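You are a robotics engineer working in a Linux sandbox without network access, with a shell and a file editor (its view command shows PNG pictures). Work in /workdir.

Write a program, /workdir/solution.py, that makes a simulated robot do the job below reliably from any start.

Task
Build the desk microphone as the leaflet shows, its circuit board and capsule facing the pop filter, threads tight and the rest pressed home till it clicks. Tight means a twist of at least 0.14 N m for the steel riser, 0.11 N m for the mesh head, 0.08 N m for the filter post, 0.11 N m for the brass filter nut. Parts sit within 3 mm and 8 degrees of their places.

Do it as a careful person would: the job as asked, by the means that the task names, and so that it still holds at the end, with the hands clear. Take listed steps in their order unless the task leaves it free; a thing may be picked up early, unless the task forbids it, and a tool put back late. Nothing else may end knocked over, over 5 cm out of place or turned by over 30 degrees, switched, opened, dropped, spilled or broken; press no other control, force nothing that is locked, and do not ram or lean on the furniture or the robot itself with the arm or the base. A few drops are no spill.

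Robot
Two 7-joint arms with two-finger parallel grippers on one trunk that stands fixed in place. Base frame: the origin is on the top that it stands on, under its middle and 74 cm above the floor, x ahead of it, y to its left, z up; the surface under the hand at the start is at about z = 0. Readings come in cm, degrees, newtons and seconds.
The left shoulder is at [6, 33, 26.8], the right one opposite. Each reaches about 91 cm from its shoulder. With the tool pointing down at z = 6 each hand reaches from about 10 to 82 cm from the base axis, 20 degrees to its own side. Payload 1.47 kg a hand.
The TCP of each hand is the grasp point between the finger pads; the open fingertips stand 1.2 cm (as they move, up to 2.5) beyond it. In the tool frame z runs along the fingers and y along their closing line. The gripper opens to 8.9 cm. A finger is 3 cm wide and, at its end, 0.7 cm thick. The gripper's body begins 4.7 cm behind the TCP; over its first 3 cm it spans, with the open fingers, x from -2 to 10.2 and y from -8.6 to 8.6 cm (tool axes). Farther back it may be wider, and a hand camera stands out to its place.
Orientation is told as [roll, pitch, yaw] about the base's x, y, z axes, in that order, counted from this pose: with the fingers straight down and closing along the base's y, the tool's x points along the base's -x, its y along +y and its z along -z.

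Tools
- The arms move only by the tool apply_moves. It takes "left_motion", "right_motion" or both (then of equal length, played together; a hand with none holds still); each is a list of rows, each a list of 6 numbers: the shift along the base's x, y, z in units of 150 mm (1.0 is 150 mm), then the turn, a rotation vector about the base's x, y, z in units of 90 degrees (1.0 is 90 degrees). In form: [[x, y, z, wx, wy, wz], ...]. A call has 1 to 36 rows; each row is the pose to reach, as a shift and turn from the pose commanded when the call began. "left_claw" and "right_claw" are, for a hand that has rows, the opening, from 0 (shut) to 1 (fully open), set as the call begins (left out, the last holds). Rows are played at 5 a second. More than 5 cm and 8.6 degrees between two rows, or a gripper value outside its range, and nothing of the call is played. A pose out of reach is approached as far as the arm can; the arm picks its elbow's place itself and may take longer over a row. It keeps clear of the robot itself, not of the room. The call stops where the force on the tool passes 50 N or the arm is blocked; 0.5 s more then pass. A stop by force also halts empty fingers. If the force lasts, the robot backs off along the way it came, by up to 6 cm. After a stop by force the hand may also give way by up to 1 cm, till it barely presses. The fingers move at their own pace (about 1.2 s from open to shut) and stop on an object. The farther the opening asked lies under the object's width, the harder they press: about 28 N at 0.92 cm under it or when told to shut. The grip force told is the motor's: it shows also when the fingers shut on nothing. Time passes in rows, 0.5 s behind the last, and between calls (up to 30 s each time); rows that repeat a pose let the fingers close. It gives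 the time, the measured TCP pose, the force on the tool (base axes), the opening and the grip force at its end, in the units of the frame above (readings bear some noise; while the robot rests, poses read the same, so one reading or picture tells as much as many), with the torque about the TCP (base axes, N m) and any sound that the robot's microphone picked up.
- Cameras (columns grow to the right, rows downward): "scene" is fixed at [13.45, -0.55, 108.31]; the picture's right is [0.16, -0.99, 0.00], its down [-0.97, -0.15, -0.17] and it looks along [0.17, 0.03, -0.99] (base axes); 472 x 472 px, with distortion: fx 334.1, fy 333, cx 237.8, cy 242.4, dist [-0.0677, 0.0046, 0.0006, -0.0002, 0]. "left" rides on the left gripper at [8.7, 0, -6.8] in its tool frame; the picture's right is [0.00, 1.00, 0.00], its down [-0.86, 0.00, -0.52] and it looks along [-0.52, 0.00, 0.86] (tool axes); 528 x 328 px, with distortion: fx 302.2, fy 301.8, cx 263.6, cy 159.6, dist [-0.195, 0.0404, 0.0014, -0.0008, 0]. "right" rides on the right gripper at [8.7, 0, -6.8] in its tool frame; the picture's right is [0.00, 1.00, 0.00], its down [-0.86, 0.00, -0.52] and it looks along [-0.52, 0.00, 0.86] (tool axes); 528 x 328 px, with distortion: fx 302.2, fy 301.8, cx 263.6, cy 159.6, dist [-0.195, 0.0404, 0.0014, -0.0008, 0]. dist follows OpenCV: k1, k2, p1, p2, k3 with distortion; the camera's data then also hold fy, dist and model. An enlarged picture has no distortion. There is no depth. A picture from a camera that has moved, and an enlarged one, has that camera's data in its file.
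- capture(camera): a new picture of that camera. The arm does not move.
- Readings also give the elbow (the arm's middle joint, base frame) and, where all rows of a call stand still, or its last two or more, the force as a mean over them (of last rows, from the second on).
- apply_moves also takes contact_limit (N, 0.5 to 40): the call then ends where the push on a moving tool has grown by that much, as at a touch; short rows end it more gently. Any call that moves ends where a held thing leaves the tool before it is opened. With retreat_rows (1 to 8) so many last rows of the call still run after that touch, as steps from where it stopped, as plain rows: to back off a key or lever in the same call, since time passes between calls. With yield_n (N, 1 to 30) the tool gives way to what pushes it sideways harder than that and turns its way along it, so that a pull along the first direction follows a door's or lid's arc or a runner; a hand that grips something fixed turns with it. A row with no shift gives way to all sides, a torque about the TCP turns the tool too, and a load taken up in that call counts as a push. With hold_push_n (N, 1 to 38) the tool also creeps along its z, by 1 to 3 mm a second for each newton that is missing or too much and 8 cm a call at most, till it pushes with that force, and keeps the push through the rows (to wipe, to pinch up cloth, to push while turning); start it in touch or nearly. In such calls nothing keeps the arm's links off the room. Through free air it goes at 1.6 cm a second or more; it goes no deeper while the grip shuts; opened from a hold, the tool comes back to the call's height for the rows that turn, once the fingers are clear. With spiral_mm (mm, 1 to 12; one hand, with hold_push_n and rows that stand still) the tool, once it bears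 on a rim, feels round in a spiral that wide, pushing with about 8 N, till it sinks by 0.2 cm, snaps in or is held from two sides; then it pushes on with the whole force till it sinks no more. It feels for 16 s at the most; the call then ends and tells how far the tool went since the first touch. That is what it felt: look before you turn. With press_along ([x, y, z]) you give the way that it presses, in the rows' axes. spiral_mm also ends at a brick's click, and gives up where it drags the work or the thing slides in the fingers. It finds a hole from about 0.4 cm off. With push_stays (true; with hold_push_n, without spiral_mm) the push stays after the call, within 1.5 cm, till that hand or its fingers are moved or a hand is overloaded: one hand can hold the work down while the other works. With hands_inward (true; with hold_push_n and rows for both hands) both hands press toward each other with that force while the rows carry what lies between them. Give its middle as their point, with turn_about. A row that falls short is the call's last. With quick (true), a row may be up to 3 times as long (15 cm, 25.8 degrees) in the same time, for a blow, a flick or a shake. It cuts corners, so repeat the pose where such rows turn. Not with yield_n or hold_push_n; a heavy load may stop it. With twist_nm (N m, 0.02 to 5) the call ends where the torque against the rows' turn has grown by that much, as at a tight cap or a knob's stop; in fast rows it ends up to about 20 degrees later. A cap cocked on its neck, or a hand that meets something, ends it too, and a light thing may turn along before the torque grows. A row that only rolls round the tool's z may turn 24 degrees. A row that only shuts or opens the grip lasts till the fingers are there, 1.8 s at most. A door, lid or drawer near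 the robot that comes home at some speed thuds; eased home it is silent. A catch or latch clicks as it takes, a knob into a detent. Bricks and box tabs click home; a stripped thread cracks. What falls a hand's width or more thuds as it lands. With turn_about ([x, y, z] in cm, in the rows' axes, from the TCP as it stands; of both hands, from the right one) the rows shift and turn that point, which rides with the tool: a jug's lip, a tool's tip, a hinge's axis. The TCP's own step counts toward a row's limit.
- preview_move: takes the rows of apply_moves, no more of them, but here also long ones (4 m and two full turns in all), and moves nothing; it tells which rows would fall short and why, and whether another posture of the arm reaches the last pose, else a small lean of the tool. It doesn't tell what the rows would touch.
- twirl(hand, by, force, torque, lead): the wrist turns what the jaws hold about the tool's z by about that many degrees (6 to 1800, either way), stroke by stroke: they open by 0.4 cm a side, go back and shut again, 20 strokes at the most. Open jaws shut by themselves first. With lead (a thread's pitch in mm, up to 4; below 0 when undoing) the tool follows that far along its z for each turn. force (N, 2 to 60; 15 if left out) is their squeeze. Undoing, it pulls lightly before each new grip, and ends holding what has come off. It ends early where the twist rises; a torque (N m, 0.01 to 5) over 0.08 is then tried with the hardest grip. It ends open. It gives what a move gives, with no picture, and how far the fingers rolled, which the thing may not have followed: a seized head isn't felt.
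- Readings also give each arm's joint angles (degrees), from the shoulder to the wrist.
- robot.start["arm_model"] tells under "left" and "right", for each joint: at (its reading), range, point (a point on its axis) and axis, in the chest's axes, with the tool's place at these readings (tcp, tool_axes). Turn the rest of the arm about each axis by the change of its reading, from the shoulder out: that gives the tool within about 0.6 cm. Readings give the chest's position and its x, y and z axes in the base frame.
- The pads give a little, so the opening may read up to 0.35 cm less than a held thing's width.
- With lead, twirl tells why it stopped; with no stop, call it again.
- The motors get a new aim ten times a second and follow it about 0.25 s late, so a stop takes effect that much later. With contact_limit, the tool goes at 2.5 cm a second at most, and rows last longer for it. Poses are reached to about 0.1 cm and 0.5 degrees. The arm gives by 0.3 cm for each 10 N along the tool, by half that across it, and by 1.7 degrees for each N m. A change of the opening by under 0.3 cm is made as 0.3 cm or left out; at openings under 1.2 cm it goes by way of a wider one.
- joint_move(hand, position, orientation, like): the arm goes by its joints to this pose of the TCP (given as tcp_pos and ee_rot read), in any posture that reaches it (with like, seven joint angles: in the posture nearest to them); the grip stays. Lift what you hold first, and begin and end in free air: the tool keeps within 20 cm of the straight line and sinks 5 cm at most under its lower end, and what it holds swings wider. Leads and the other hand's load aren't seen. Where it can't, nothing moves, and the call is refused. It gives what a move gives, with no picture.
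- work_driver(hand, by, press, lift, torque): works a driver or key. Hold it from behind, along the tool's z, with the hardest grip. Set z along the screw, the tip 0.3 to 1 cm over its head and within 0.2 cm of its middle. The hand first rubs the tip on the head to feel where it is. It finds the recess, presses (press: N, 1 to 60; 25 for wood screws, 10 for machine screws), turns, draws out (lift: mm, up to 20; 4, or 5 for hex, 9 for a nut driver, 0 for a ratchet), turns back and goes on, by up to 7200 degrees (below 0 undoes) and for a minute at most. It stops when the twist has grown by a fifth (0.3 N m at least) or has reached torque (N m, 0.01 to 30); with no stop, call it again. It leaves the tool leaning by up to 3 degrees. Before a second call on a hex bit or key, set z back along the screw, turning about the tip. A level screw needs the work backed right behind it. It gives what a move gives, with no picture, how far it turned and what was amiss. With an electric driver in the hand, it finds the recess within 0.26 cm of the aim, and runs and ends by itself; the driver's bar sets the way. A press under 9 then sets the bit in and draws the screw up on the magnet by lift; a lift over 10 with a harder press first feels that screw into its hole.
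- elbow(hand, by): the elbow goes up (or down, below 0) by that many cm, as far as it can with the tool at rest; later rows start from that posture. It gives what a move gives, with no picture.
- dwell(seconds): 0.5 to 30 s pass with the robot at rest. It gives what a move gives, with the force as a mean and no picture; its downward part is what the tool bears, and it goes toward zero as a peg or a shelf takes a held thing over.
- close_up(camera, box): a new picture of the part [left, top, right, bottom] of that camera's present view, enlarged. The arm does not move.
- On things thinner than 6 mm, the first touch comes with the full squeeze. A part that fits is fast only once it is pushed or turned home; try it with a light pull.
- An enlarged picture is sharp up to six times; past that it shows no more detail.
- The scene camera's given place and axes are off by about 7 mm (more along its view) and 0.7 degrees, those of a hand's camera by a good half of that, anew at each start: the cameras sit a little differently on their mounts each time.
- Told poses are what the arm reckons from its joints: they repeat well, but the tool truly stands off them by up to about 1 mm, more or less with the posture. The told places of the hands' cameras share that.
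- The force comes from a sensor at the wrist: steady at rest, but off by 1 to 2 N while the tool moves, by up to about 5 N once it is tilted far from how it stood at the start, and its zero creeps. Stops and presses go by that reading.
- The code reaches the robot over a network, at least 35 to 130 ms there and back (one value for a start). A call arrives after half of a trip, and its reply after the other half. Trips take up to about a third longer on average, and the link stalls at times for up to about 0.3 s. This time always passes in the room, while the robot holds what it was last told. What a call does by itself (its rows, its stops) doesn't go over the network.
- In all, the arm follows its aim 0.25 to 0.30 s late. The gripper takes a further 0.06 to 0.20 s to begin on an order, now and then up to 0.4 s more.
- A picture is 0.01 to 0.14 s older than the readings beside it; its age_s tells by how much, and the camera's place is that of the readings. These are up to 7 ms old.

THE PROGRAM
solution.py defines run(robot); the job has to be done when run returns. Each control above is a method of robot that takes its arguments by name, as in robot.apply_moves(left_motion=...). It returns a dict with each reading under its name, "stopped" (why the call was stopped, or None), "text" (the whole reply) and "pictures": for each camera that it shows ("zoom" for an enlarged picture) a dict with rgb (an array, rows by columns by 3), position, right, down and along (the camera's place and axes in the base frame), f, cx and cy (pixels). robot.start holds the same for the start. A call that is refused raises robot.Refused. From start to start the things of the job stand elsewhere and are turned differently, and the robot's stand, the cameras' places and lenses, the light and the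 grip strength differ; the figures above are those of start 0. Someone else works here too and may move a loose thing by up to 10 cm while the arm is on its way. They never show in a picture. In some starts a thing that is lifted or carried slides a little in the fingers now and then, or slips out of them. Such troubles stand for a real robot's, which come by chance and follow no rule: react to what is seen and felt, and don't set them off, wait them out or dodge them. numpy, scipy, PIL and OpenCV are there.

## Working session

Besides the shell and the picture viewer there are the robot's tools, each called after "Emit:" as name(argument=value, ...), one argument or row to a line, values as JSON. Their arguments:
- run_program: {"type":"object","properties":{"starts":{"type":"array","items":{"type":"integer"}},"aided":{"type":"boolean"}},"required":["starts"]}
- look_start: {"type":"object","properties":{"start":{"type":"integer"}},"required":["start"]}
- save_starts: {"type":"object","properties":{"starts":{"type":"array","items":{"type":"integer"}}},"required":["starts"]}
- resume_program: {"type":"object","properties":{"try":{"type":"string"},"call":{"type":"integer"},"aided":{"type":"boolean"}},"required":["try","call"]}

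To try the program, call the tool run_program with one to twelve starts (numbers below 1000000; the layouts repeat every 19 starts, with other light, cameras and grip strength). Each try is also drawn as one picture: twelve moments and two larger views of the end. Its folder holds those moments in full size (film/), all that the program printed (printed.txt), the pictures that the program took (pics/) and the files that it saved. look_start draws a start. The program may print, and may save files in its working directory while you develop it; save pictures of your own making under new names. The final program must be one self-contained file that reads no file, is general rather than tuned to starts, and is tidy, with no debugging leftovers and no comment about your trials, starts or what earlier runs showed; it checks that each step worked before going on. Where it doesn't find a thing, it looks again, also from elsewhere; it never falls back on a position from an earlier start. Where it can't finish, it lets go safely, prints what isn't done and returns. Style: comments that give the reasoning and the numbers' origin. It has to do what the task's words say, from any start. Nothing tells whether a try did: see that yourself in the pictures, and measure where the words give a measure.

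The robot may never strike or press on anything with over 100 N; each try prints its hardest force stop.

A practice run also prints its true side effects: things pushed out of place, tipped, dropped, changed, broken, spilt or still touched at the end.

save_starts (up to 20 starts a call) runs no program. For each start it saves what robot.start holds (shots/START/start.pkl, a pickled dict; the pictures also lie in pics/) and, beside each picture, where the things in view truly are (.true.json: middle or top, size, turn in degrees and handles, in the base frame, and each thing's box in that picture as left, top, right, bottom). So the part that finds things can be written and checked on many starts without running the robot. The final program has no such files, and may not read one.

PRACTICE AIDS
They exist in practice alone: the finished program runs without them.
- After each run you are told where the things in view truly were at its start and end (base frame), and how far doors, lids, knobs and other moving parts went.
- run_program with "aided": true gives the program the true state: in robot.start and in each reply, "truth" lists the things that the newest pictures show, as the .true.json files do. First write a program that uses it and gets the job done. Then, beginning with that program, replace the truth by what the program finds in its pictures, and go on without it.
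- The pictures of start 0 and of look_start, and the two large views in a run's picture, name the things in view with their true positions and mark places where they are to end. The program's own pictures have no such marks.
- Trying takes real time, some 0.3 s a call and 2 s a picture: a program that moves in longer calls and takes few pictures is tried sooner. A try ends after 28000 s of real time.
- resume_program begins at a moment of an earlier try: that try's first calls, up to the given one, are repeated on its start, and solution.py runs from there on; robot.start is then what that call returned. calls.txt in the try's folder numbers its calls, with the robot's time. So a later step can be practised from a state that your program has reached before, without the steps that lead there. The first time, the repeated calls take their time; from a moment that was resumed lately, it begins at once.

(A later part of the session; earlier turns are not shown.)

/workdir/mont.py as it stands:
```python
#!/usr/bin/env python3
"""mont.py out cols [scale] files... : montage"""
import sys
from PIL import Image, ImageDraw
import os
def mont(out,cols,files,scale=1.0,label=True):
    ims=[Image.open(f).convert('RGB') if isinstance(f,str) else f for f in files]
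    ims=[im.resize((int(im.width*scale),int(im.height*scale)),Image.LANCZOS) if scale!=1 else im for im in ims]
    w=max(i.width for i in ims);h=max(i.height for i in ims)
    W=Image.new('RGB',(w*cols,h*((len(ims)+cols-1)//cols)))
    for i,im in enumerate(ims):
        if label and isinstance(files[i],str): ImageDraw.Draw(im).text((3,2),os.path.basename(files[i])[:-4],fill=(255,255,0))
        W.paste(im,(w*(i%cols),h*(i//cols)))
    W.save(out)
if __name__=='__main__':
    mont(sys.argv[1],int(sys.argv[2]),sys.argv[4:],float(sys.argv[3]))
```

```bash
cd /workdir && cat src/a_geom.py src/b_shapes.py src/c_parts.py src/e_arm.py
```

```text
import cv2
import numpy as np
from scipy.optimize import linear_sum_assignment
from scipy.spatial.transform import Rotation

# ======================================================================================
# Geometry. Lengths are in cm and angles in degrees; a pose is a 4 x 4 matrix.
# ======================================================================================
X, Y, Z = np.eye(3)
TOOL_DOWN = np.diag([-1.0, 1.0, -1.0])      # the tool's axes at [roll, pitch, yaw] = 0


def unit(v):
    v = np.asarray(v, float)
    return v / (np.linalg.norm(v, axis=-1, keepdims=True) + 1e-12)


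def wrap(angle, period=360.0):
    return (angle + period / 2) % period - period / 2


def heading(v):
    return np.degrees(np.arctan2(v[1], v[0]))


def level(angle):
    """The level unit vector with this heading."""
    return np.array([np.cos(np.radians(angle)), np.sin(np.radians(angle)), 0.0])


def rot(axis, angle=1.0):
    """The turn by angle about a unit axis; or by a rotation vector if angle is left out."""
    return cv2.Rodrigues(np.radians(np.asarray(axis, float) * angle))[0]


def rotvec(R):
    return Rotation.from_matrix(R[:3, :3]).as_rotvec(degrees=True)


def angle_between(a, b):
    return np.degrees(np.arccos(np.clip(unit(a) @ unit(b), -1, 1)))


def pose(p=(0, 0, 0), R=None):
    T = np.eye(4)
    T[:3, 3] = p
    if R is not None:
        T[:3, :3] = R
    return T


def inv(T):
    return pose(-T[:3, :3].T @ T[:3, 3], T[:3, :3].T)


def apply(T, points):
    return np.asarray(points, float) @ T[:3, :3].T + T[:3, 3]


def shifted(T, by):
    return pose(T[:3, 3] + by, T[:3, :3])


def turned(T, R, about):
    """The pose T after the turn R about a point."""
    return pose(about + R @ (T[:3, 3] - about), R @ T[:3, :3])


def align(a, b):
    """The smallest turn that takes direction a to direction b."""
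    return rot(unit(np.cross(a, b)), angle_between(a, b))


# ======================================================================================
# Shapes. A part is a list of simple solids; each can tell which edges a camera would
# see on it, and whether a point lies inside it.
# ======================================================================================
SKIN = 0.025    # a line of sight may graze a solid this deep, so that it doesn't hide its own edges


class Lathe:
    """A solid of revolution about z, given by its outline of (radius, height) corners."""

    def __init__(self, outline, place=None, unseen=()):
        self.outline = np.array(outline, float)
        self.place = pose() if place is None else place
        self.unseen = unseen        # corners that make no clean edge in a picture
        self.low = self.outline[:, 1].min() - 0.1
        cells = np.round((self.outline - [0, self.low]) / SKIN).astype(np.int32)
        cells[cells[:, 0] == 0, 0] = -3
        section = np.zeros(tuple(cells.max(0)[::-1] + 4), np.uint8)
        cv2.fillPoly(section, [cells], 1)
        self.section = cv2.erode(section, np.ones((3, 3), np.uint8)).astype(bool)

    def contains(self, p):
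        col = (np.hypot(p[..., 0], p[..., 1]) / SKIN + 0.5).astype(int)
        row = ((p[..., 2] - self.low) / SKIN + 0.5).astype(int)
        return self.section[np.clip(row, 0, len(self.section) - 1),
                            np.minimum(col, self.section.shape[1] - 1)]

    def distance(self, p):
        side = np.roll(self.outline, -1, 0) - self.outline
        to = np.stack([np.hypot(p[:, 0], p[:, 1]), p[:, 2]], 1)[:, None] - self.outline
        share = np.clip((to * side).sum(2) / (side * side).sum(1), 0, 1)
        return np.linalg.norm(to - share[..., None] * side, axis=2).min(1) * ~self.contains(p)

    def corners(self):
        a = np.linspace(0, 2 * np.pi, 24, endpoint=False)
        return np.vstack([np.c_[r * np.cos(a), r * np.sin(a), 0 * a + z] for r, z in self.outline])

    def edges(self, eye, gap):
        """Points and directions of the rims, and of the flanks' contours as seen from eye."""
        found = []
        for i, (r, z) in enumerate(self.outline):
            if r > 0 and i not in self.unseen:
                a = np.linspace(0, 2 * np.pi, max(20, int(2 * np.pi * r / gap)), endpoint=False)
                found.append((np.c_[r * np.cos(a), r * np.sin(a), 0 * a + z],
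                              np.c_[-np.sin(a), np.cos(a), 0 * a]))
            r2, z2 = self.outline[(i + 1) % len(self.outline)]
            if abs(z2 - z) > 0.25 and r > 0 and r2 > 0:
                c = (r + (r2 - r) / (z2 - z) * (eye[2] - z)) / (np.hypot(eye[0], eye[1]) + 1e-9)
                for side in (-1, 1) if abs(c) < 1 else ():
                    out = level(heading(eye) + side * np.degrees(np.arccos(c)))
                    found.append(line_points(out * r + Z * z, out * r2 + Z * z2, gap))
        return found


class Prism:
    """A convex outline (anticlockwise) drawn out along z from low to high."""

    def __init__(self, outline, low, high, place=None):
        self.outline, self.low, self.high = np.array(outline, float), low, high
        self.place = pose() if place is None else place
        self.along = unit(np.roll(self.outline, -1, 0) - self.outline)
        self.normals = self.along[:, ::-1] * [1, -1]
        self.reach = (self.normals * self.outline).sum(1) - SKIN

    def contains(self, p):
        inside = (p[..., 2] > self.low + SKIN) & (p[..., 2] < self.high - SKIN)
        inside[inside] = (p[inside][:, :2] @ self.normals.T < self.reach).all(1)
        return inside

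    def distance(self, p):
        aside = (p[:, :2] @ self.normals.T - self.reach).max(1) - SKIN
        above = np.maximum(self.low - p[:, 2], p[:, 2] - self.high)
        return np.hypot(np.maximum(aside, 0), np.maximum(above, 0))

    def corners(self):
        return np.array([[*c, z] for c in self.outline for z in (self.low, self.high)])

    def edges(self, eye, gap):
        found = []
        for i, a in enumerate(self.outline):
            b = self.outline[(i + 1) % len(self.outline)]
            found += [line_points([*a, z], [*b, z], gap) for z in (self.low, self.high)]
            if self.along[i] @ self.along[i - 1] < 0.5:
                found.append(line_points([*a, self.low], [*a, self.high], gap))
        return found


def line_points(a, b, gap):
    a, b = np.array(a, float), np.array(b, float)
    n = max(1, int(np.linalg.norm(b - a) / gap))
    return a + np.outer((np.arange(n) + 0.5) / n, b - a), np.tile(unit(b - a), (n, 1))


def box(x, y, z, place=None):
    return Prism([(x[0], y[0]), (x[1], y[0]), (x[1], y[1]), (x[0], y[1])], *z, place)


def rounded(circles):
    """The outline that a band takes round these (x, y, radius) circles."""
    a = np.linspace(0, 2 * np.pi, 48, endpoint=False)
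    points = np.vstack([np.c_[x + r * np.cos(a), y + r * np.sin(a)] for x, y, r in circles])
    return cv2.convexHull(points.astype(np.float32))[:, 0].astype(float)


def placed(solids, T):
    """The solids of a part at the pose T, as (solid, pose) pairs."""
    return [(s, T @ s.place) for s in solids]


def hidden(points, eye, bodies, depth=9.0):
    """Which points have one of the bodies between them and the eye (within depth of them)."""
    steps = np.r_[np.arange(0.07, 1.0, 0.07), np.arange(1.0, depth, 0.15)]
    sight = unit(eye - points)
    out = np.zeros(len(points), bool)
    for solid, T in bodies:
        open_ = np.flatnonzero(~out)
        start, way = apply(inv(T), points[open_]), sight[open_] @ T[:3, :3]
        out[open_] = solid.contains(start[:, None] + way[:, None] * steps[:, None]).any(1)
    return out


def visible_edges(solids, T, eye, gap, others=()):
    """Points and directions of the edges that are seen from eye on a part at the pose T."""
    points, ways = [], []
    bodies = placed(solids, T)
    for solid, S in bodies:
        for p, d in solid.edges(apply(inv(S), eye), gap):
            points.append(apply(S, p))
            ways.append(d @ S[:3, :3].T)
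    points, ways = np.vstack(points), np.vstack(ways)
    seen = ~hidden(points, eye, bodies + list(others))
    return points[seen], ways[seen]


# ======================================================================================
# The kit. All sizes were measured in enlarged pictures of the parts. A part's z is its
# axis as built in, and its origin is the middle of its underside.
# ======================================================================================
POST_XY = (7.8, 5.62)       # the small stud, from the big one, in the foot's axes
FACING_X = rot(Y, 90)       # lays a disc's axis along x

SOLIDS = {
    'foot': [Prism(rounded([(-3.5, -2.8, 2.7), (7.5, -3.0, 2.5), (8.0, 5.5, 2.0), (-3.1, 2.8, 3.1)]),
                   0.35, 1.4),
             Lathe([(0, 1.4), (0.5, 1.5), (0.5, 2.6), (0.4, 2.7), (0, 2.7)], unseen=(1, 2)),
             Lathe([(0, 1.4), (0.3, 1.5), (0.3, 2.32), (0.23, 2.4), (0, 2.4)], pose([*POST_XY, 0]),
                   unseen=(1, 2))],
    'riser': [Lathe([(0.6, 0), (1.1, 0), (1.1, 4), (0.6, 4), (0.6, 4.85), (0.45, 5), (0, 5), (0, 1.3),
                     (0.5, 1.3), (0.5, 0.1)], unseen=(8, 9))],
    'mount': [Lathe([(0, 0), (2.89, 0), (2.89, 1.48), (2.6, 1.48), (2.3, 1.0), (2.3, 2.49), (1.98, 2.49),
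                     (1.98, 1.6), (0, 1.6)], unseen=(4,))],
    'frame': [Lathe([(0, 0), (1.8, 0), (1.95, 0.15), (1.95, 2), (1.7, 2), (1.7, 2.35), (1.57, 2.5), (0, 2.5)]),
              box((-0.4, 0.4), (1.1, 1.58), (2.5, 6.6)), box((-0.4, 0.4), (-1.58, -1.1), (2.5, 6.6))],
    'board': [box((-0.08, 0.08), (-1.3, 1.3), (0, 4)), box((-0.79, 0.79), (-0.79, 0.79), (0, 0.7)),
              box((-0.34, 0.34), (-0.59, 0.59), (2.35, 3.7))],
    'sleeve': [Lathe([(1.73, 0), (2.04, 0), (2.04, 5), (1.73, 5)])],
    'deck': [Lathe([(0, 0), (1.7, 0), (1.7, 0.4), (2, 0.4), (2, 0.7), (1.65, 0.7), (1.65, 1.83), (1.5, 2),
                    (0.3, 2), (0.3, 2.7), (0.22, 2.8), (0, 2.8)], unseen=(2, 8, 9))],
    'capsule': [Lathe([(0.39, 0), (0.9, 0), (0.9, 0.91), (0, 0.91), (0, 0.8), (0.31, 0.8), (0.31, 0.1)],
                      unseen=(5, 6)),
                Lathe([(0, -0.46), (1.28, -0.46), (1.37, -0.37), (1.37, 0.37), (1.28, 0.46), (0, 0.46)],
                      pose([0, 0, 2.45], FACING_X))],
    'ring': [Lathe([(1.69, 0), (2.1, 0), (2.1, 0.6), (1.69, 0.6)])],
    'head': [Lathe([(1.72, 0), (2.03, 0), (2.03, 0.91), (2.03, 4.79), (1.93, 5.19), (1.34, 5.5), (0, 5.5),
                    (0, 5.1), (1.72, 4.9)], unseen=(8,))],
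    'post': [Lathe([(0, 0), (1.38, 0), (1.38, 1.05), (0.65, 1.05), (0.65, 12.15), (0.25, 12.15), (0.25, 14.33),
                    (0.18, 14.4), (0, 14.4)], unseen=(6,))],
    'filter': [box((-1.09, 1.09), (-7.8, 1.1), (0, 1)),
               Lathe([(0, -0.05), (2.8, -0.05), (2.8, -0.3), (3.33, -0.3), (3.33, 0.3), (2.8, 0.3), (2.8, 0.05),
                      (0, 0.05)], pose([0, -5.62, 4.38], FACING_X)),
               Lathe([(0.3, 0.9), (0.31, 0.9), (0.31, 1)], unseen=(0, 1))],
    'nut': [Lathe([(0.27, 0), (0.8, 0), (0.8, 0.37), (1.04, 0.37), (1.04, 1.4), (0.27, 1.4)], unseen=(2,))],
}


# ======================================================================================
# The arms: kinematics from the robot's own model, and the hand's outline as spheres.
# ======================================================================================
FULL_OPENING = 8.9


def tip_reach(opening):
    """How far the fingertips stand beyond the TCP (found by touching the bench with them)."""
    return float(np.interp(opening, [0, 1, 2, 3, 4, 5, 7, 8.9], [2.42, 2.46, 2.49, 2.47, 2.38, 2.26, 1.82, 1.17]))


class Chain:
    """One arm's kinematics."""

    def __init__(self, model, chest):
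        self.at = np.array(model['at'], float)
        self.limits = np.array(model['range'], float)
        self.points = apply(chest, model['point'])
        self.axes = unit(np.array(model['axis']) @ chest[:3, :3].T)
        self.tool = chest @ pose(model['tcp'], Rotation.from_matrix(np.array(model['tool_axes']).T).as_matrix())
        self.shoulder = self.points[1]

    def forward(self, q):
        """The joints' points and axes, and the tool's pose, at the joint angles q."""
        R, t = np.eye(3), np.zeros(3)
        points, axes = np.empty((7, 3)), np.empty((7, 3))
        for i in range(7):
            points[i], axes[i] = R @ self.points[i] + t, R @ self.axes[i]
            R = R @ rot(self.axes[i], q[i] - self.at[i])
            t = points[i] - R @ self.points[i]
        return points, axes, pose(t, R) @ self.tool

    def solve(self, goal, q, upright=0.0, steps=30):
        """Joint angles near q that reach the goal, or None. upright pulls the elbow upward."""
        q = np.array(q, float)
        lever = 20.0    # cm: weighs a turn against a shift
        for _ in range(steps):
            points, axes, T = self.forward(q)
            turn = np.radians(rotvec(goal[:3, :3] @ T[:3, :3].T))
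            miss = np.r_[goal[:3, 3] - T[:3, 3], lever * turn]
            J = np.vstack([np.cross(axes, T[:3, 3] - points).T, lever * axes.T])
            solver = J.T @ np.linalg.inv(J @ J.T + np.eye(6))
            wish = np.zeros(7)
            wish[2] = -np.radians(q[2]) * upright
            step = np.degrees(solver @ miss + wish - solver @ (J @ wish))
            if np.linalg.norm(miss) < 0.05 and np.abs(step).max() < 1:
                return q
            q = q + step * min(1.0, 25 / np.abs(step).max())
        return q if np.linalg.norm(miss) < 0.3 else None

    def margin(self, q):
        return min((q - self.limits[:, 0]).min(), (self.limits[:, 1] - q).min())
```

```bash
cd /workdir && cat lib0.py exp_common.py && tail -n 80 solution.py
```

```text
import numpy as np, json, pickle
from scipy.spatial.transform import Rotation as Rot
from PIL import Image
R0=np.diag([-1.,1,-1])
def rpy2R(r): return Rot.from_euler('xyz',r,degrees=True).as_matrix()@R0
def R2rpy(R): return Rot.from_matrix(R@R0).as_euler('xyz',degrees=True)
def Rz(a): return Rot.from_euler('z',a,degrees=True).as_matrix()
def Ry(a): return Rot.from_euler('y',a,degrees=True).as_matrix()
def Rx(a): return Rot.from_euler('x',a,degrees=True).as_matrix()
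def project(p,P):
    d=np.asarray(P,float)-p['position']
    x,y,z=d@p['right'],d@p['down'],d@p['along']
    x=x/z;y=y/z
    if 'dist' in p:
        k1,k2,p1,p2,_=p['dist']; r2=x*x+y*y; s=1+k1*r2+k2*r2*r2
        x,y=x*s+2*p1*x*y+p2*(r2+2*x*x),y*s+p1*(r2+2*y*y)+2*p2*x*y
    return np.stack([p['f']*x+p['cx'],p.get('fy',p['f'])*y+p['cy']],-1)
CAMP=np.array([8.7,0,-6.8]); CAMA=np.array([-0.518,0,0.855])
def look_pose(target,dist,yaw,pitch):
    R=Rz(yaw)@Ry(pitch)@R0
    cam=np.asarray(target,float)-R@CAMA*dist
    return cam-R@CAMP,R
class Arm:
    def __init__(s,robot,hand): s.robot=robot; s.hand=hand; s.r=robot.start
    def upd(s,r): s.r=r; return r
    @property
    def p(s): return np.array(s.r[s.hand+'_tcp_pos'])
    @property
    def R(s): return rpy2R(s.r[s.hand+'_ee_rot'])
    def show(s,tag=''):
        r=s.r;h=s.hand
        extra={k:v for k,v in r.items() if not(k.startswith(('left','right','chest')) or k in('text','truth','pictures','time_s','stopped','arm_model'))}
        log(f"{tag} t={r['time_s']} p={r[h+'_tcp_pos']} r={r[h+'_ee_rot']} F={r[h+'_contact_force']} T={r[h+'_torque']} w={r[h+'_width']} g={r[h+'_gripper_force']}",(r['stopped'] or '')[:150],{k:v for k,v in extra.items() if not k.startswith('stopped in')} or '')
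    def rows(s,p,R,step=4.0,ang=7.5):
        d=np.asarray(p,float)-s.p; w=Rot.from_matrix(R@s.R.T).as_rotvec(degrees=True)
        n=int(max(1,np.ceil(np.linalg.norm(d)/step),np.ceil(np.linalg.norm(w)/ang)))
        return [list(np.r_[d*k/n/15,w*k/n/90]) for k in range(1,n+1)]
    def call(s,rows,claw=None,**kw):
        a={s.hand+'_motion':[[float(x) for x in r] for r in rows]}
        if claw is not None: a[s.hand+'_claw']=float(claw)
        return s.upd(s.robot.apply_moves(**a,**kw))
    def go(s,p,R=None,claw=None,step=4.0,**kw):
        if R is None: R=s.R
        rows=s.rows(p,R,step)
        return s.call(rows[:36],claw,**kw)
    def by(s,d,step=4.0,claw=None,**kw):
        d=np.asarray(d,float); n=int(max(1,np.ceil(np.linalg.norm(d)/step)))
        return s.call([list(np.r_[d*k/n/15,0,0,0]) for k in range(1,n+1)],claw,**kw)
    def grip(s,w,n=1): return s.call([[0]*6]*n,claw=w/8.9)
    def jm(s,p,R,**kw): return s.upd(s.robot.joint_move(hand=s.hand,position=[float(x) for x in p],orientation=[float(x) for x in R2rpy(R)],**kw))
    def pic(s): 
        r=s.robot.capture(camera=s.hand); return r['pictures'][s.hand]
def save(z,nm,extra=None):
    Image.fromarray(z['rgb']).save(nm+'.png'); pickle.dump((z,extra),open(nm+'.pkl','wb'))

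def log(*a):
    with open('log.txt','a') as f: print(*a,file=f)
def truth(r):
    return {t['name'].split()[-1]:t for t in r['truth']}
def zoom(robot,hand,pic,c,s):
    u,v=project(pic,c); d=np.linalg.norm(c-pic['position'])
    h=max(s*0.62*pic['f']/d,27); w=h*528/328
    u=np.clip(u,w,528-w); v=np.clip(v,h,328-h)
    box=[max(0,u-w),max(0,v-h),min(528,u+w),min(328,v+h)]
    return robot.close_up(camera=hand,box=[int(b) for b in box])['pictures']['zoom']
def tr(H,n):
    t=truth(H.r).get(n)
    return None if t is None else (t['centre'],t['yaw'],t['tilt'],t['foot_top_z'])
def extra(H):
    base=('time_s','left_','right_','chest','left joints','right joints')
    return [l for l in H.r['text'].split('\n') if not l.startswith(base)]
def rec(H,tag,*names):
    r=H.r;h=H.hand
    log(f"{tag} t={r['time_s']} p={r[h+'_tcp_pos']} r={r[h+'_ee_rot']} F={r[h+'_contact_force']} T={r[h+'_torque']} w={r[h+'_width']} g={r[h+'_gripper_force']}",*extra(H),*[tr(H,n) for n in names])
CH={}
def chains(robot):
    d=pickle.load(open('/workdir/shots/0/start.pkl','rb')) if 0 else None
    for h in ('left','right'): CH[h]=Chain(MODEL[h],pose([0,0,26.81]))
def canon(h,p,R,q7=None):
    ch=CH[h]; sg=-1 if h=='left' else 1; best=None
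    for s in ((q7,) if q7 is not None else (-120,0,120)):
        q=ch.solve(pose(p,R),[sg*heading(np.array(p)-ch.shoulder),-20,0,130,0,80,s],0.5,60)
        if q is not None and (best is None or ch.margin(q)>ch.margin(best)): best=q
    return [float(x) for x in best]
def jm(H,p,R): H.jm(p,R,like=canon(H.hand,p,R))
def park(H):
    H.go([*H.p[:2],max(33,H.p[2])]); s=1 if H.hand=='left' else -1
    jm(H,[16,s*58,35],Rz(s*120)@R0)
def TIP(w): return tip_reach(w)
def turn_to(H,p,yaw,step=3):
    # upright tool, choosing the way round that joint 7 allows
    y0=R2rpy(H.R)[2]; d=wrap(yaw-y0); q7=H.r[H.hand+'_joint angles'][6]; sg=1 if H.hand=='left' else -1
    sh=CH[H.hand].shoulder; dh=wrap(heading(np.array(p)-sh)-heading(H.p-sh))
    if abs(q7+sg*(d-dh))>172: d-=360*np.sign(d)
    n=int(np.ceil(abs(d)/150)) or 1; p0=H.p
    for k in range(1,n+1): H.go(p0+(np.array(p)-p0)*k/n,Rz(y0+d*k/n)@R0,step=step)
def pick(H,n,yaw,tipz,w,off=(0,0,0),opening=1.6):
    t=truth(H.r)[n]; c=np.array(t['centre'])+rot(Z,t['yaw'])@off
    H.go([*H.p[:2],max(33,H.p[2])]); R=Rz(yaw)@R0
    jm(H,[*c[:2],33],R); H.go([*c[:2],t['foot_top_z'][1]+5],R,claw=min(1,(w+opening)/8.9))
    H.go([*c[:2],tipz+TIP(w)],R,contact_limit=5); H.grip(0); rec(H,'grip',n)
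def carry(H,n,xy,bottom,yaw,via,off=(0,0,0)):
    H.go([*H.p[:2],via]); turn_to(H,[*xy,via],yaw)
    t=truth(H.r)[n]; H.go([*xy,H.p[2]+bottom-t['foot_top_z'][0]],Rz(yaw)@R0)
    t=truth(H.r)[n]; c=np.array(t['centre'])+rot(Z,t['yaw'])@off
    H.go(H.p+[xy[0]-c[0],xy[1]-c[1],0],Rz(yaw)@R0); rec(H,'hover',n)
    save(H.pic(),'h_'+n,dict(hand=H.hand,p=H.p,R=H.R,t=truth(H.r)))
def press(H,n,forces=(4,10,16,22,28)):
    H.by([0,0,-3],step=.15,contact_limit=3); rec(H,'touch',n)
    for f in forces:
        H.call([[0]*6]*8,hold_push_n=f); rec(H,f'push{f}',n)
        if 'click' in H.r['text']: break
def release(H,n,w):
    H.grip(w+1.5); H.by([0,0,6]); rec(H,'released',n,'foot')
def standup(H,n,al,along,w,spot,d=0.9,xc=0.6,length=None,tilt=90,axis_z=None):
    t=truth(H.r)[n]; a=level(t['yaw']); Rp=rot(Z,t['yaw'])@rot(Y,tilt)
    o=np.array(t['centre'])-Rp[:,2]*t['size'][2]/2
    if axis_z: o[2]=axis_z
    c=o+Rp[:,2]*along; R=Rz(t['yaw']+180)@Ry(-al)@R0; p=c-R@[xc,0,TIP(w)-d]
    H.go([*H.p[:2],max(33,H.p[2])]); jm(H,p+[0,0,30],R); H.go(p+[0,0,5],R,claw=(w+1.6)/8.9); H.go(p,R,contact_limit=5); H.grip(0); rec(H,'grip',n)
    G=inv(pose(H.p,H.R))@pose(o,Rp); H.by([0,0,14])
    save(H.pic(),'t_'+n,dict(hand=H.hand,p=H.p,R=H.R,G=G))
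    sh=CH[H.hand].shoulder; spot=np.array([*spot,0.])
    Tt=min((pose(spot,rot(Z,h))@inv(G) for h in range(0,360,5)),key=lambda Tt:abs(wrap(heading(-Tt[:3,2])-heading(spot-sh)-(10 if H.hand=='left' else -10))))
    turn_to(H,[*H.p],R2rpy(H.R)[2]); turn_to(H,[*Tt[:2,3],16],heading(-Tt[:3,2]))
    H.go(Tt[:3,3]+[0,0,10],Tt[:3,:3],step=3); H.go(Tt[:3,3]+[0,0,1],Tt[:3,:3]); H.by([0,0,-1.5],step=.1,contact_limit=2); rec(H,'set',n)
    H.grip(w+1.6); H.by(-H.R[:,2]*5+[0,0,1.5]); H.by([0,0,12]); rec(H,'stood',n)
    H.go(H.p+[0,0,10],Rz(heading(-Tt[:3,2]))@R0)
STUD=np.array([38.33,5.46])
MODEL={'left': {'at': [61.77, -33.08, -25.14, 127.66, -13.31, 83.1, -137.9], 'range': [[-175.0, 175.0], [-116.0, 118.0], [-175.0, 175.0], [-3.0, 181.0], [-175.0, 175.0], [-95.0, 178.0], [-175.0, 175.0]], 'point': [[6.0, 33.0, 0.0], [6.0, 33.0, 0.0], [-1.56, 47.09, 24.56], [2.29, 44.64, 27.15], [29.45, 22.64, 30.49], [29.45, 22.64, 30.49], [35.08, 17.53, 20.78]], 'axis': [[0.0, 0.0, -1.0], [0.8811, 0.4729, 0.0], [0.2581, -0.4809, -0.8379], [0.6293, 0.7418, -0.2319], [-0.738, 0.6638, 0.1209], [0.6684, 0.7438, -0.0035], [0.0028, 0.0021, 1.0]], 'slides': [False, False, False, False, False, False, False], 'tcp': [35.03, 17.5, 5.8], 'tool_axes': [[-1.0, -0.0027, 0.0028], [-0.0027, 1.0, -0.0021], [-0.0028, -0.0021, -1.0]]}, 'right': {'at': [82.66, -23.65, -51.49, 124.88, -19.35, 71.4, -139.95], 'range': [[-175.0, 175.0], [-116.0, 118.0], [-175.0, 175.0], [-3.0, 181.0], [-175.0, 175.0], [-95.0, 178.0], [-175.0, 175.0]], 'point': [[6.0, -33.0, 0.0], [6.0, -33.0, 0.0], [4.5, -44.66, 26.84], [8.96, -42.21, 28.15], [37.25, -21.8, 24.16], [37.25, -21.8, 24.16], [43.07, -16.91, 14.46]], 'axis': [[0.0, 0.0, 1.0], [-0.9918, 0.1278, 0.0], [-0.0513, -0.3979, 0.916], [-0.526, 0.7905, 0.3139], [0.7257, 0.6096, -0.3189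], [-0.6432, 0.7657, -0.0002], [0.0001, -0.0001, -1.0]], 'slides': [False, False, False, False, False, False, False], 'tcp': [43.07, -16.92, -0.52], 'tool_axes': [[-1.0, 0.0002, -0.0001], [0.0002, 1.0, -0.0001], [0.0001, -0.0001, -1.0]]}}
    u,v=project(pic,c); d=np.linalg.norm(c-pic['position'])
    h=max(s*0.62*pic['f']/d,27); w=h*528/328
    u=np.clip(u,w,528-w); v=np.clip(v,h,328-h)
    box=[max(0,u-w),max(0,v-h),min(528,u+w),min(328,v+h)]
    return robot.close_up(camera=hand,box=[int(b) for b in box])['pictures']['zoom']
def tr(H,n):
    t=truth(H.r).get(n)
    return None if t is None else (t['centre'],t['yaw'],t['tilt'],t['foot_top_z'])
def extra(H):
    base=('time_s','left_','right_','chest','left joints','right joints')
    return [l for l in H.r['text'].split('\n') if not l.startswith(base)]
def rec(H,tag,*names):
    r=H.r;h=H.hand
    log(f"{tag} t={r['time_s']} p={r[h+'_tcp_pos']} r={r[h+'_ee_rot']} F={r[h+'_contact_force']} T={r[h+'_torque']} w={r[h+'_width']} g={r[h+'_gripper_force']}",*extra(H),*[tr(H,n) for n in names])
CH={}
def chains(robot):
    d=pickle.load(open('/workdir/shots/0/start.pkl','rb')) if 0 else None
    for h in ('left','right'): CH[h]=Chain(MODEL[h],pose([0,0,26.81]))
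def canon(h,p,R,q7=None):
    ch=CH[h]; sg=-1 if h=='left' else 1; best=None
    for s in ((q7,) if q7 is not None else (-120,0,120)):
        q=ch.solve(pose(p,R),[sg*heading(np.array(p)-ch.shoulder),-20,0,130,0,80,s],0.5,60)
        if q is not None and (best is None or ch.margin(q)>ch.margin(best)): best=q
    return [float(x) for x in best]
def jm(H,p,R): H.jm(p,R,like=canon(H.hand,p,R))
def park(H):
    H.go([*H.p[:2],max(33,H.p[2])]); s=1 if H.hand=='left' else -1
    jm(H,[16,s*58,35],Rz(s*120)@R0)
def TIP(w): return tip_reach(w)
def turn_to(H,p,yaw,step=3):
    # upright tool, choosing the way round that joint 7 allows
    y0=R2rpy(H.R)[2]; d=wrap(yaw-y0); q7=H.r[H.hand+'_joint angles'][6]; sg=1 if H.hand=='left' else -1
    sh=CH[H.hand].shoulder; dh=wrap(heading(np.array(p)-sh)-heading(H.p-sh))
    if abs(q7+sg*(d-dh))>172: d-=360*np.sign(d)
    n=int(np.ceil(abs(d)/150)) or 1; p0=H.p
    for k in range(1,n+1): H.go(p0+(np.array(p)-p0)*k/n,Rz(y0+d*k/n)@R0,step=step)
def pick(H,n,yaw,tipz,w,off=(0,0,0),opening=1.6):
    t=truth(H.r)[n]; c=np.array(t['centre'])+rot(Z,t['yaw'])@off
    H.go([*H.p[:2],max(33,H.p[2])]); R=Rz(yaw)@R0
    jm(H,[*c[:2],33],R); H.go([*c[:2],t['foot_top_z'][1]+5],R,claw=min(1,(w+opening)/8.9))
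    H.go([*c[:2],tipz+TIP(w)],R,contact_limit=5); H.grip(0); rec(H,'grip',n)
def carry(H,n,xy,bottom,yaw,via,off=(0,0,0)):
    H.go([*H.p[:2],via]); turn_to(H,[*xy,via],yaw)
    t=truth(H.r)[n]; H.go([*xy,H.p[2]+bottom-t['foot_top_z'][0]],Rz(yaw)@R0)
    t=truth(H.r)[n]; c=np.array(t['centre'])+rot(Z,t['yaw'])@off
    H.go(H.p+[xy[0]-c[0],xy[1]-c[1],0],Rz(yaw)@R0); rec(H,'hover',n)
    save(H.pic(),'h_'+n,dict(hand=H.hand,p=H.p,R=H.R,t=truth(H.r)))
def press(H,n,forces=(4,10,16,22,28)):
    H.by([0,0,-3],step=.15,contact_limit=3); rec(H,'touch',n)
    for f in forces:
        H.call([[0]*6]*8,hold_push_n=f); rec(H,f'push{f}',n)
        if 'click' in H.r['text']: break
def release(H,n,w):
    H.grip(w+1.5); H.by([0,0,6]); rec(H,'released',n,'foot')
def standup(H,n,al,along,w,spot,d=0.9,xc=0.6,length=None,tilt=90,axis_z=None):
    t=truth(H.r)[n]; a=level(t['yaw']); Rp=rot(Z,t['yaw'])@rot(Y,tilt)
    o=np.array(t['centre'])-Rp[:,2]*t['size'][2]/2
    if axis_z: o[2]=axis_z
    c=o+Rp[:,2]*along; R=Rz(t['yaw']+180)@Ry(-al)@R0; p=c-R@[xc,0,TIP(w)-d]
    H.go([*H.p[:2],max(33,H.p[2])]); jm(H,p+[0,0,30],R); H.go(p+[0,0,5],R,claw=(w+1.6)/8.9); H.go(p,R,contact_limit=5); H.grip(0); rec(H,'grip',n)
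    G=inv(pose(H.p,H.R))@pose(o,Rp); H.by([0,0,14])
    save(H.pic(),'t_'+n,dict(hand=H.hand,p=H.p,R=H.R,G=G))
    sh=CH[H.hand].shoulder; spot=np.array([*spot,0.])
    Tt=min((pose(spot,rot(Z,h))@inv(G) for h in range(0,360,5)),key=lambda Tt:abs(wrap(heading(-Tt[:3,2])-heading(spot-sh)-(10 if H.hand=='left' else -10))))
    turn_to(H,[*H.p],R2rpy(H.R)[2]); turn_to(H,[*Tt[:2,3],16],heading(-Tt[:3,2]))
    H.go(Tt[:3,3]+[0,0,10],Tt[:3,:3],step=3); H.go(Tt[:3,3]+[0,0,1],Tt[:3,:3]); H.by([0,0,-1.5],step=.1,contact_limit=2); rec(H,'set',n)
    H.grip(w+1.6); H.by(-H.R[:,2]*5+[0,0,1.5]); H.by([0,0,12]); rec(H,'stood',n)
    H.go(H.p+[0,0,10],Rz(heading(-Tt[:3,2]))@R0)
STUD=np.array([38.33,5.46])
MODEL={'left': {'at': [61.77, -33.08, -25.14, 127.66, -13.31, 83.1, -137.9], 'range': [[-175.0, 175.0], [-116.0, 118.0], [-175.0, 175.0], [-3.0, 181.0], [-175.0, 175.0], [-95.0, 178.0], [-175.0, 175.0]], 'point': [[6.0, 33.0, 0.0], [6.0, 33.0, 0.0], [-1.56, 47.09, 24.56], [2.29, 44.64, 27.15], [29.45, 22.64, 30.49], [29.45, 22.64, 30.49], [35.08, 17.53, 20.78]], 'axis': [[0.0, 0.0, -1.0], [0.8811, 0.4729, 0.0], [0.2581, -0.4809, -0.8379], [0.6293, 0.7418, -0.2319], [-0.738, 0.6638, 0.1209], [0.6684, 0.7438, -0.0035], [0.0028, 0.0021, 1.0]], 'slides': [False, False, False, False, False, False, False], 'tcp': [35.03, 17.5, 5.8], 'tool_axes': [[-1.0, -0.0027, 0.0028], [-0.0027, 1.0, -0.0021], [-0.0028, -0.0021, -1.0]]}, 'right': {'at': [82.66, -23.65, -51.49, 124.88, -19.35, 71.4, -139.95], 'range': [[-175.0, 175.0], [-116.0, 118.0], [-175.0, 175.0], [-3.0, 181.0], [-175.0, 175.0], [-95.0, 178.0], [-175.0, 175.0]], 'point': [[6.0, -33.0, 0.0], [6.0, -33.0, 0.0], [4.5, -44.66, 26.84], [8.96, -42.21, 28.15], [37.25, -21.8, 24.16], [37.25, -21.8, 24.16], [43.07, -16.91, 14.46]], 'axis': [[0.0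, 0.0, 1.0], [-0.9918, 0.1278, 0.0], [-0.0513, -0.3979, 0.916], [-0.526, 0.7905, 0.3139], [0.7257, 0.6096, -0.3189], [-0.6432, 0.7657, -0.0002], [0.0001, -0.0001, -1.0]], 'slides': [False, False, False, False, False, False, False], 'tcp': [43.07, -16.92, -0.52], 'tool_axes': [[-1.0, 0.0002, -0.0001], [0.0002, 1.0, -0.0001], [0.0001, -0.0001, -1.0]]}}
def run(robot):
    chains(robot); L=Arm(robot,'left'); A=Arm(robot,'right')
    pick(L,'mount',60,0.3,5.8); carry(L,'mount',STUD,7.2,60,14); press(L,'mount'); release(L,'mount',5.8)
    standup(L,'frame',30,1.0,3.9,(33,20),d=1.4,xc=0.5)
    t=truth(L.r)['frame']
    pick(L,'frame',t['yaw'],1.1,3.9); carry(L,'frame',STUD,8.8,8,16); press(L,'frame'); release(L,'frame',3.9)
    t=truth(L.r)['board']
    pick(L,'board',t['yaw']+90+180,2.5,0.7); carry(L,'board',STUD,14.4,98,22)
    L.by([0,0,-3],step=.15,contact_limit=3); rec(L,'touch','board')
    save(L.pic(),'h_board2',dict(hand='left',p=L.p,R=L.R,t=truth(L.r)))
```

```bash
cd /workdir && cat runs/010_start0/calls.txt | cut -c1-200 | sed -n 28,62p; ls runs/010_start0; cat runs/010_start0/log.txt | cut -c1-330 | head -30; ls start0/pics pics
```

```text
28 49.4 s apply_moves
29 76.5 s twirl
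30 132.8 s twirl
31 144.5 s twirl
32 156.2 s twirl
33 158.3 s apply_moves
34 161.8 s joint_move
35 164.0 s apply_moves
36 166.7 s apply_moves
37 168.6 s apply_moves
38 169.8 s apply_moves
39 173.2 s apply_moves
40 174.2 s apply_moves
41 175.1 s apply_moves
42 175.1 s capture
43 178.2 s apply_moves
44 180.5 s apply_moves
45 182.7 s apply_moves
46 184.9 s apply_moves
47 187.1 s apply_moves
48 189.3 s apply_moves
49 191.0 s apply_moves
50 192.0 s apply_moves
51 194.1 s apply_moves
52 198.5 s joint_move
53 200.6 s apply_moves
54 203.2 s apply_moves
55 204.8 s apply_moves
56 207.0 s apply_moves
57 207.1 s capture
58 208.8 s apply_moves
59 212.8 s apply_moves
60 217.0 s apply_moves
61 220.8 s apply_moves
62 222.0 s apply_moves
calls.txt
film
film.png
h_board.pkl
h_board.png
h_board2.pkl
h_board2.png
h_frame.pkl
h_frame.png
h_mount.pkl
h_mount.png
log.txt
pics
printed.txt
solution.py
t_frame.pkl
t_frame.png
grip t=168.6 p=[35.53, 41.64, 2.38] r=[0.0, -0.2, 60.0] F=[0.0, -0.1, 0.5] T=[0.01, -0.01, 0.0] w=5.76 g=27.1 ([35.6, 41.6, 1.3], 99.0, 0, [0.0, 2.5])
hover t=175.1 p=[38.27, 5.47, 9.6] r=[-0.1, -0.1, 60.0] F=[0.1, -0.5, -0.2] T=[0.08, 0.0, 0.0] w=5.76 g=27.2 ([38.2, 5.5, 8.5], 99.0, 0, [7.2, 9.8])
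touch t=178.2 p=[38.36, 5.47, 8.11] r=[0.0, -0.1, 60.0] F=[-0.2, -0.3, 0.4] T=[0.06, -0.03, 0.0] w=5.76 g=27.0 stopped in row 12 (left hand): the force on the tool changed by as much as was asked; the commanded pose now lies on the row's line, as far along as the tool got ([38.3, 5.5, 7.0], 99.0, 0, [5.8, 8.3])
push4 t=180.5 p=[38.4, 5.44, 8.1] r=[-0.1, -0.1, 60.0] F=[-0.7, 0.3, 3.9] T=[0.09, 0.07, 0.0] w=5.76 g=27.1 ([38.4, 5.4, 7.0], 99.0, 0, [5.7, 8.3])
push10 t=182.7 p=[38.4, 5.44, 8.09] r=[-0.1, -0.1, 60.0] F=[-2.0, 1.3, 10.3] T=[0.12, 0.12, 0.0] w=5.76 g=26.6 ([38.4, 5.4, 7.0], 99.0, 0, [5.7, 8.3])
push16 t=184.9 p=[38.41, 5.43, 8.07] r=[-0.2, -0.1, 59.9] F=[-4.1, 3.0, 15.4] T=[0.15, 0.15, -0.01] w=5.76 g=27.7 ([38.4, 5.4, 7.0], 99.0, 0, [5.7, 8.2])
push22 t=187.1 p=[38.38, 5.45, 7.7] r=[0.1, 0.0, 60.0] F=[-5.9, 4.1, 19.7] T=[0.23, 0.17, 0.03] w=5.76 g=27.4 ([38.4, 5.4, 7.0], 97.0, 0, [5.7, 8.2])
push28 t=189.3 p=[38.34, 5.45, 6.23] r=[0.1, 0.0, 60.3] F=[-7.4, 4.3, 20.5] T=[0.17, 0.16, 0.21] w=5.72 g=24.9 heard: snap ([38.3, 5.5, 6.9], 97.0, 0, [5.6, 8.1])
released t=192.0 p=[38.3, 5.49, 11.34] r=[0.1, 0.1, 59.8] F=[-0.3, 0.0, 0.3] T=[0.01, -0.04, 0.0] w=7.28 g=0.0 ([38.3, 5.5, 6.9], 97.0, 0, [5.6, 8.1]) ([40.1, 6.7, 1.4], 8.0, 0, [0.0, 2.7])
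grip t=204.8 p=[17.36, -4.24, 3.1] r=[0.3, -30.1, -122.1] F=[-0.2, -0.1, 0.2] T=[0.03, -0.04, -0.01] w=0.0 g=20.2 ([18.4, -11.0, 1.9], -164.0, 90, [-0.4, 4.2])
set t=223.1 p=[33.96, 19.74, 2.56] r=[-0.3, 60.6, -16.1] F=[-1.5, 1.3, 3.8] T=[0.08, 0.0, -0.07] w=0.0 g=19.8 stopped in row 2 (left hand): the force on the tool changed by as much as was asked; the commanded pose now lies on the row's line, as far along as the tool got ([18.4, -11.0, 1.9], -164.0, 90, [-0.4, 4.2])
stood t=227.1 p=[38.19, 18.52, 18.51] r=[-0.5, 60.0, -15.9] F=[-0.4, -0.1, 0.3] T=[0.02, -0.06, -0.01] w=5.48 g=0.1 ([18.4, -11.0, 1.9], -164.0, 90, [-0.4, 4.2])
grip t=241.7 p=[18.46, -11.12, 6.19] r=[0.2, 0.1, -164.0] F=[-0.1, 0.2, 5.9] T=[-0.01, 0.03, 0.0] w=0.0 g=22.6 ([18.0, -9.5, 1.9], -165.0, 90, [-0.4, 4.2])
hover t=252.6 p=[58.65, 20.47, 25.16] r=[0.1, 0.0, 8.0] F=[0.1, 0.0, -0.1] T=[0.0, 0.03, 0.0] w=0.0 g=22.2 ([18.0, -9.5, 1.9], -165.0, 90, [-0.4, 4.2])
touch t=257.4 p=[58.63, 20.41, 22.21] r=[0.1, 0.1, 8.0] F=[-0.4, -0.4, 0.1] T=[0.06, -0.04, 0.0] w=0.0 g=22.3 ([18.0, -9.5, 1.9], -165.0, 90, [-0.4, 4.2])
push4 t=259.6 p=[58.6, 20.43, 20.76] r=[0.1, 0.1, 8.0] F=[0.0, -0.4, 0.2] T=[0.06, 0.0, 0.0] w=0.0 g=23.0 ([18.0, -9.5, 1.9], -165.0, 90, [-0.4, 4.2])
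push10 t=261.8 p=[58.68, 20.43, 17.46] r=[0.1, 0.1, 8.1] F=[-0.4, -0.4, 0.0] T=[0.06, -0.05, 0.0] w=0.0 g=23.1 ([18.0, -9.5, 1.9], -165.0, 90, [-0.4, 4.2])
push16 t=264.0 p=[58.64, 20.46, 12.71] r=[0.1, 0.1, 8.1] F=[0.1, -0.3, -0.3] T=[0.05, 0.01, 0.01] w=0.0 g=22.1 ([18.0, -9.5, 1.9], -165.0, 90, [-0.4, 4.2])
push22 t=266.2 p=[58.58, 20.46, 8.02] r=[0.1, 0.1, 8.1] F=[-0.7, -0.9, 1.7] T=[0.09, 0.02, 0.0] w=0.0 g=22.8 ([18.0, -9.5, 1.9], -165.0, 90, [-0.4, 4.2])
push28 t=268.5 p=[58.52, 20.41, 3.21] r=[0.2, 0.1, 8.1] F=[-1.1, -1.0, 1.7] T=[0.09, 0.04, -0.01] w=0.0 g=22.6 ([18.0, -9.5, 1.9], -165.0, 90, [-0.4, 4.2])
released t=271.1 p=[58.57, 20.47, 9.23] r=[0.1, 0.2, 8.0] F=[-0.1, -0.3, 0.2] T=[0.05, 0.0, -0.01] w=5.44 g=0.0 ([18.0, -9.5, 1.9], -165.0, 90, [-0.4, 4.2]) ([40.1, 6.7, 1.4], 8.0, 0, [0.0, 2.7])
grip t=283.2 p=[22.91, 11.44, 4.96] r=[-0.1, 0.1, 153.1] F=[-0.1, -0.2, 0.1] T=[0.04, -0.01, 0.01] w=0.68 g=27.8 ([22.9, 11.4, 2.0], -117.0, 0, [0.0, 4.0])
hover t=288.8 p=[38.42, 5.4, 19.37] r=[-0.1, 0.1, 97.8] F=[0.2, 0.1, 0.0] T=[-0.02, 0.03, 0.0] w=0.68 g=28.0 ([38.4, 5.4, 16.5], -172.0, 0, [14.5, 18.5])
touch t=293.6 p=[38.4, 5.45, 16.34] r=[0.0, 0.1, 97.8] F=[-0.2, -0.3, 0.0] T=[0.05, -0.02, 0.0] w=0.68 g=27.5 ([38.3, 5.4, 13.4], -172.0, 0, [11.4, 15.4])
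pics:
all_scene.png
leaf.png
m.png
m2.png
m3.png

start0/pics:
000_left.json
000_left.png
000_right.json
000_right.png
000_scene.json
000_scene.png
```

View /workdir/start0/pics/000_scene.png

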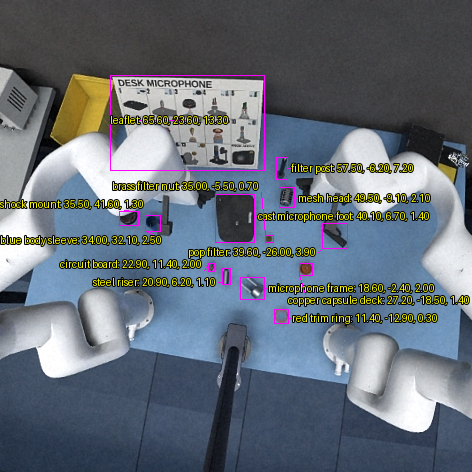

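```bash
cd /workdir && ls runs/004_start0 | head -80 | tr '\n' ' '; python3 mont.py pics/m.png 4 0.7 $(for p in foot riser mount frame board sleeve deck capsule ring head post filter nut; do ls runs/004_start0/p_${p}_*.png | head -1; done) runs/004_start0/p_frame_1.png runs/004_start0/p_capsule_1.png runs/004_start0/p_board_1.png
```

```text
calls.txt film film.png p_board_0.pkl p_board_0.png p_board_1.pkl p_board_1.png p_board_2.pkl p_board_2.png p_board_3.pkl p_board_3.png p_capsule_0.pkl p_capsule_0.png p_capsule_1.pkl p_capsule_1.png p_capsule_2.pkl p_capsule_2.png p_capsule_3.pkl p_capsule_3.png p_deck_0.pkl p_deck_0.png p_deck_1.pkl p_deck_1.png p_deck_2.pkl p_deck_2.png p_filter_0.pkl p_filter_0.png p_filter_1.pkl p_filter_1.png p_filter_2.pkl p_filter_2.png p_filter_3.pkl p_filter_3.png p_foot_0.pkl p_foot_0.png p_foot_1.pkl p_foot_1.png p_foot_2.pkl p_foot_2.png p_foot_3.pkl p_foot_3.png p_frame_0.pkl p_frame_0.png p_frame_1.pkl p_frame_1.png p_frame_2.pkl p_frame_2.png p_frame_3.pkl p_frame_3.png p_head_0.pkl p_head_0.png p_head_1.pkl p_head_1.png p_head_2.pkl p_head_2.png p_head_3.pkl p_head_3.png p_mount_0.pkl p_mount_0.png p_mount_1.pkl p_mount_1.png p_mount_2.pkl p_mount_2.png p_mount_3.pkl p_mount_3.png p_nut_0.pkl p_nut_0.png p_nut_1.pkl p_nut_1.png p_nut_2.pkl p_nut_2.png p_nut_3.pkl p_nut_3.png p_post_0.pkl p_post_0.png p_post_1.pkl p_post_1.png p_post_2.pkl p_post_2.png p_ring_0.pkl 
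```

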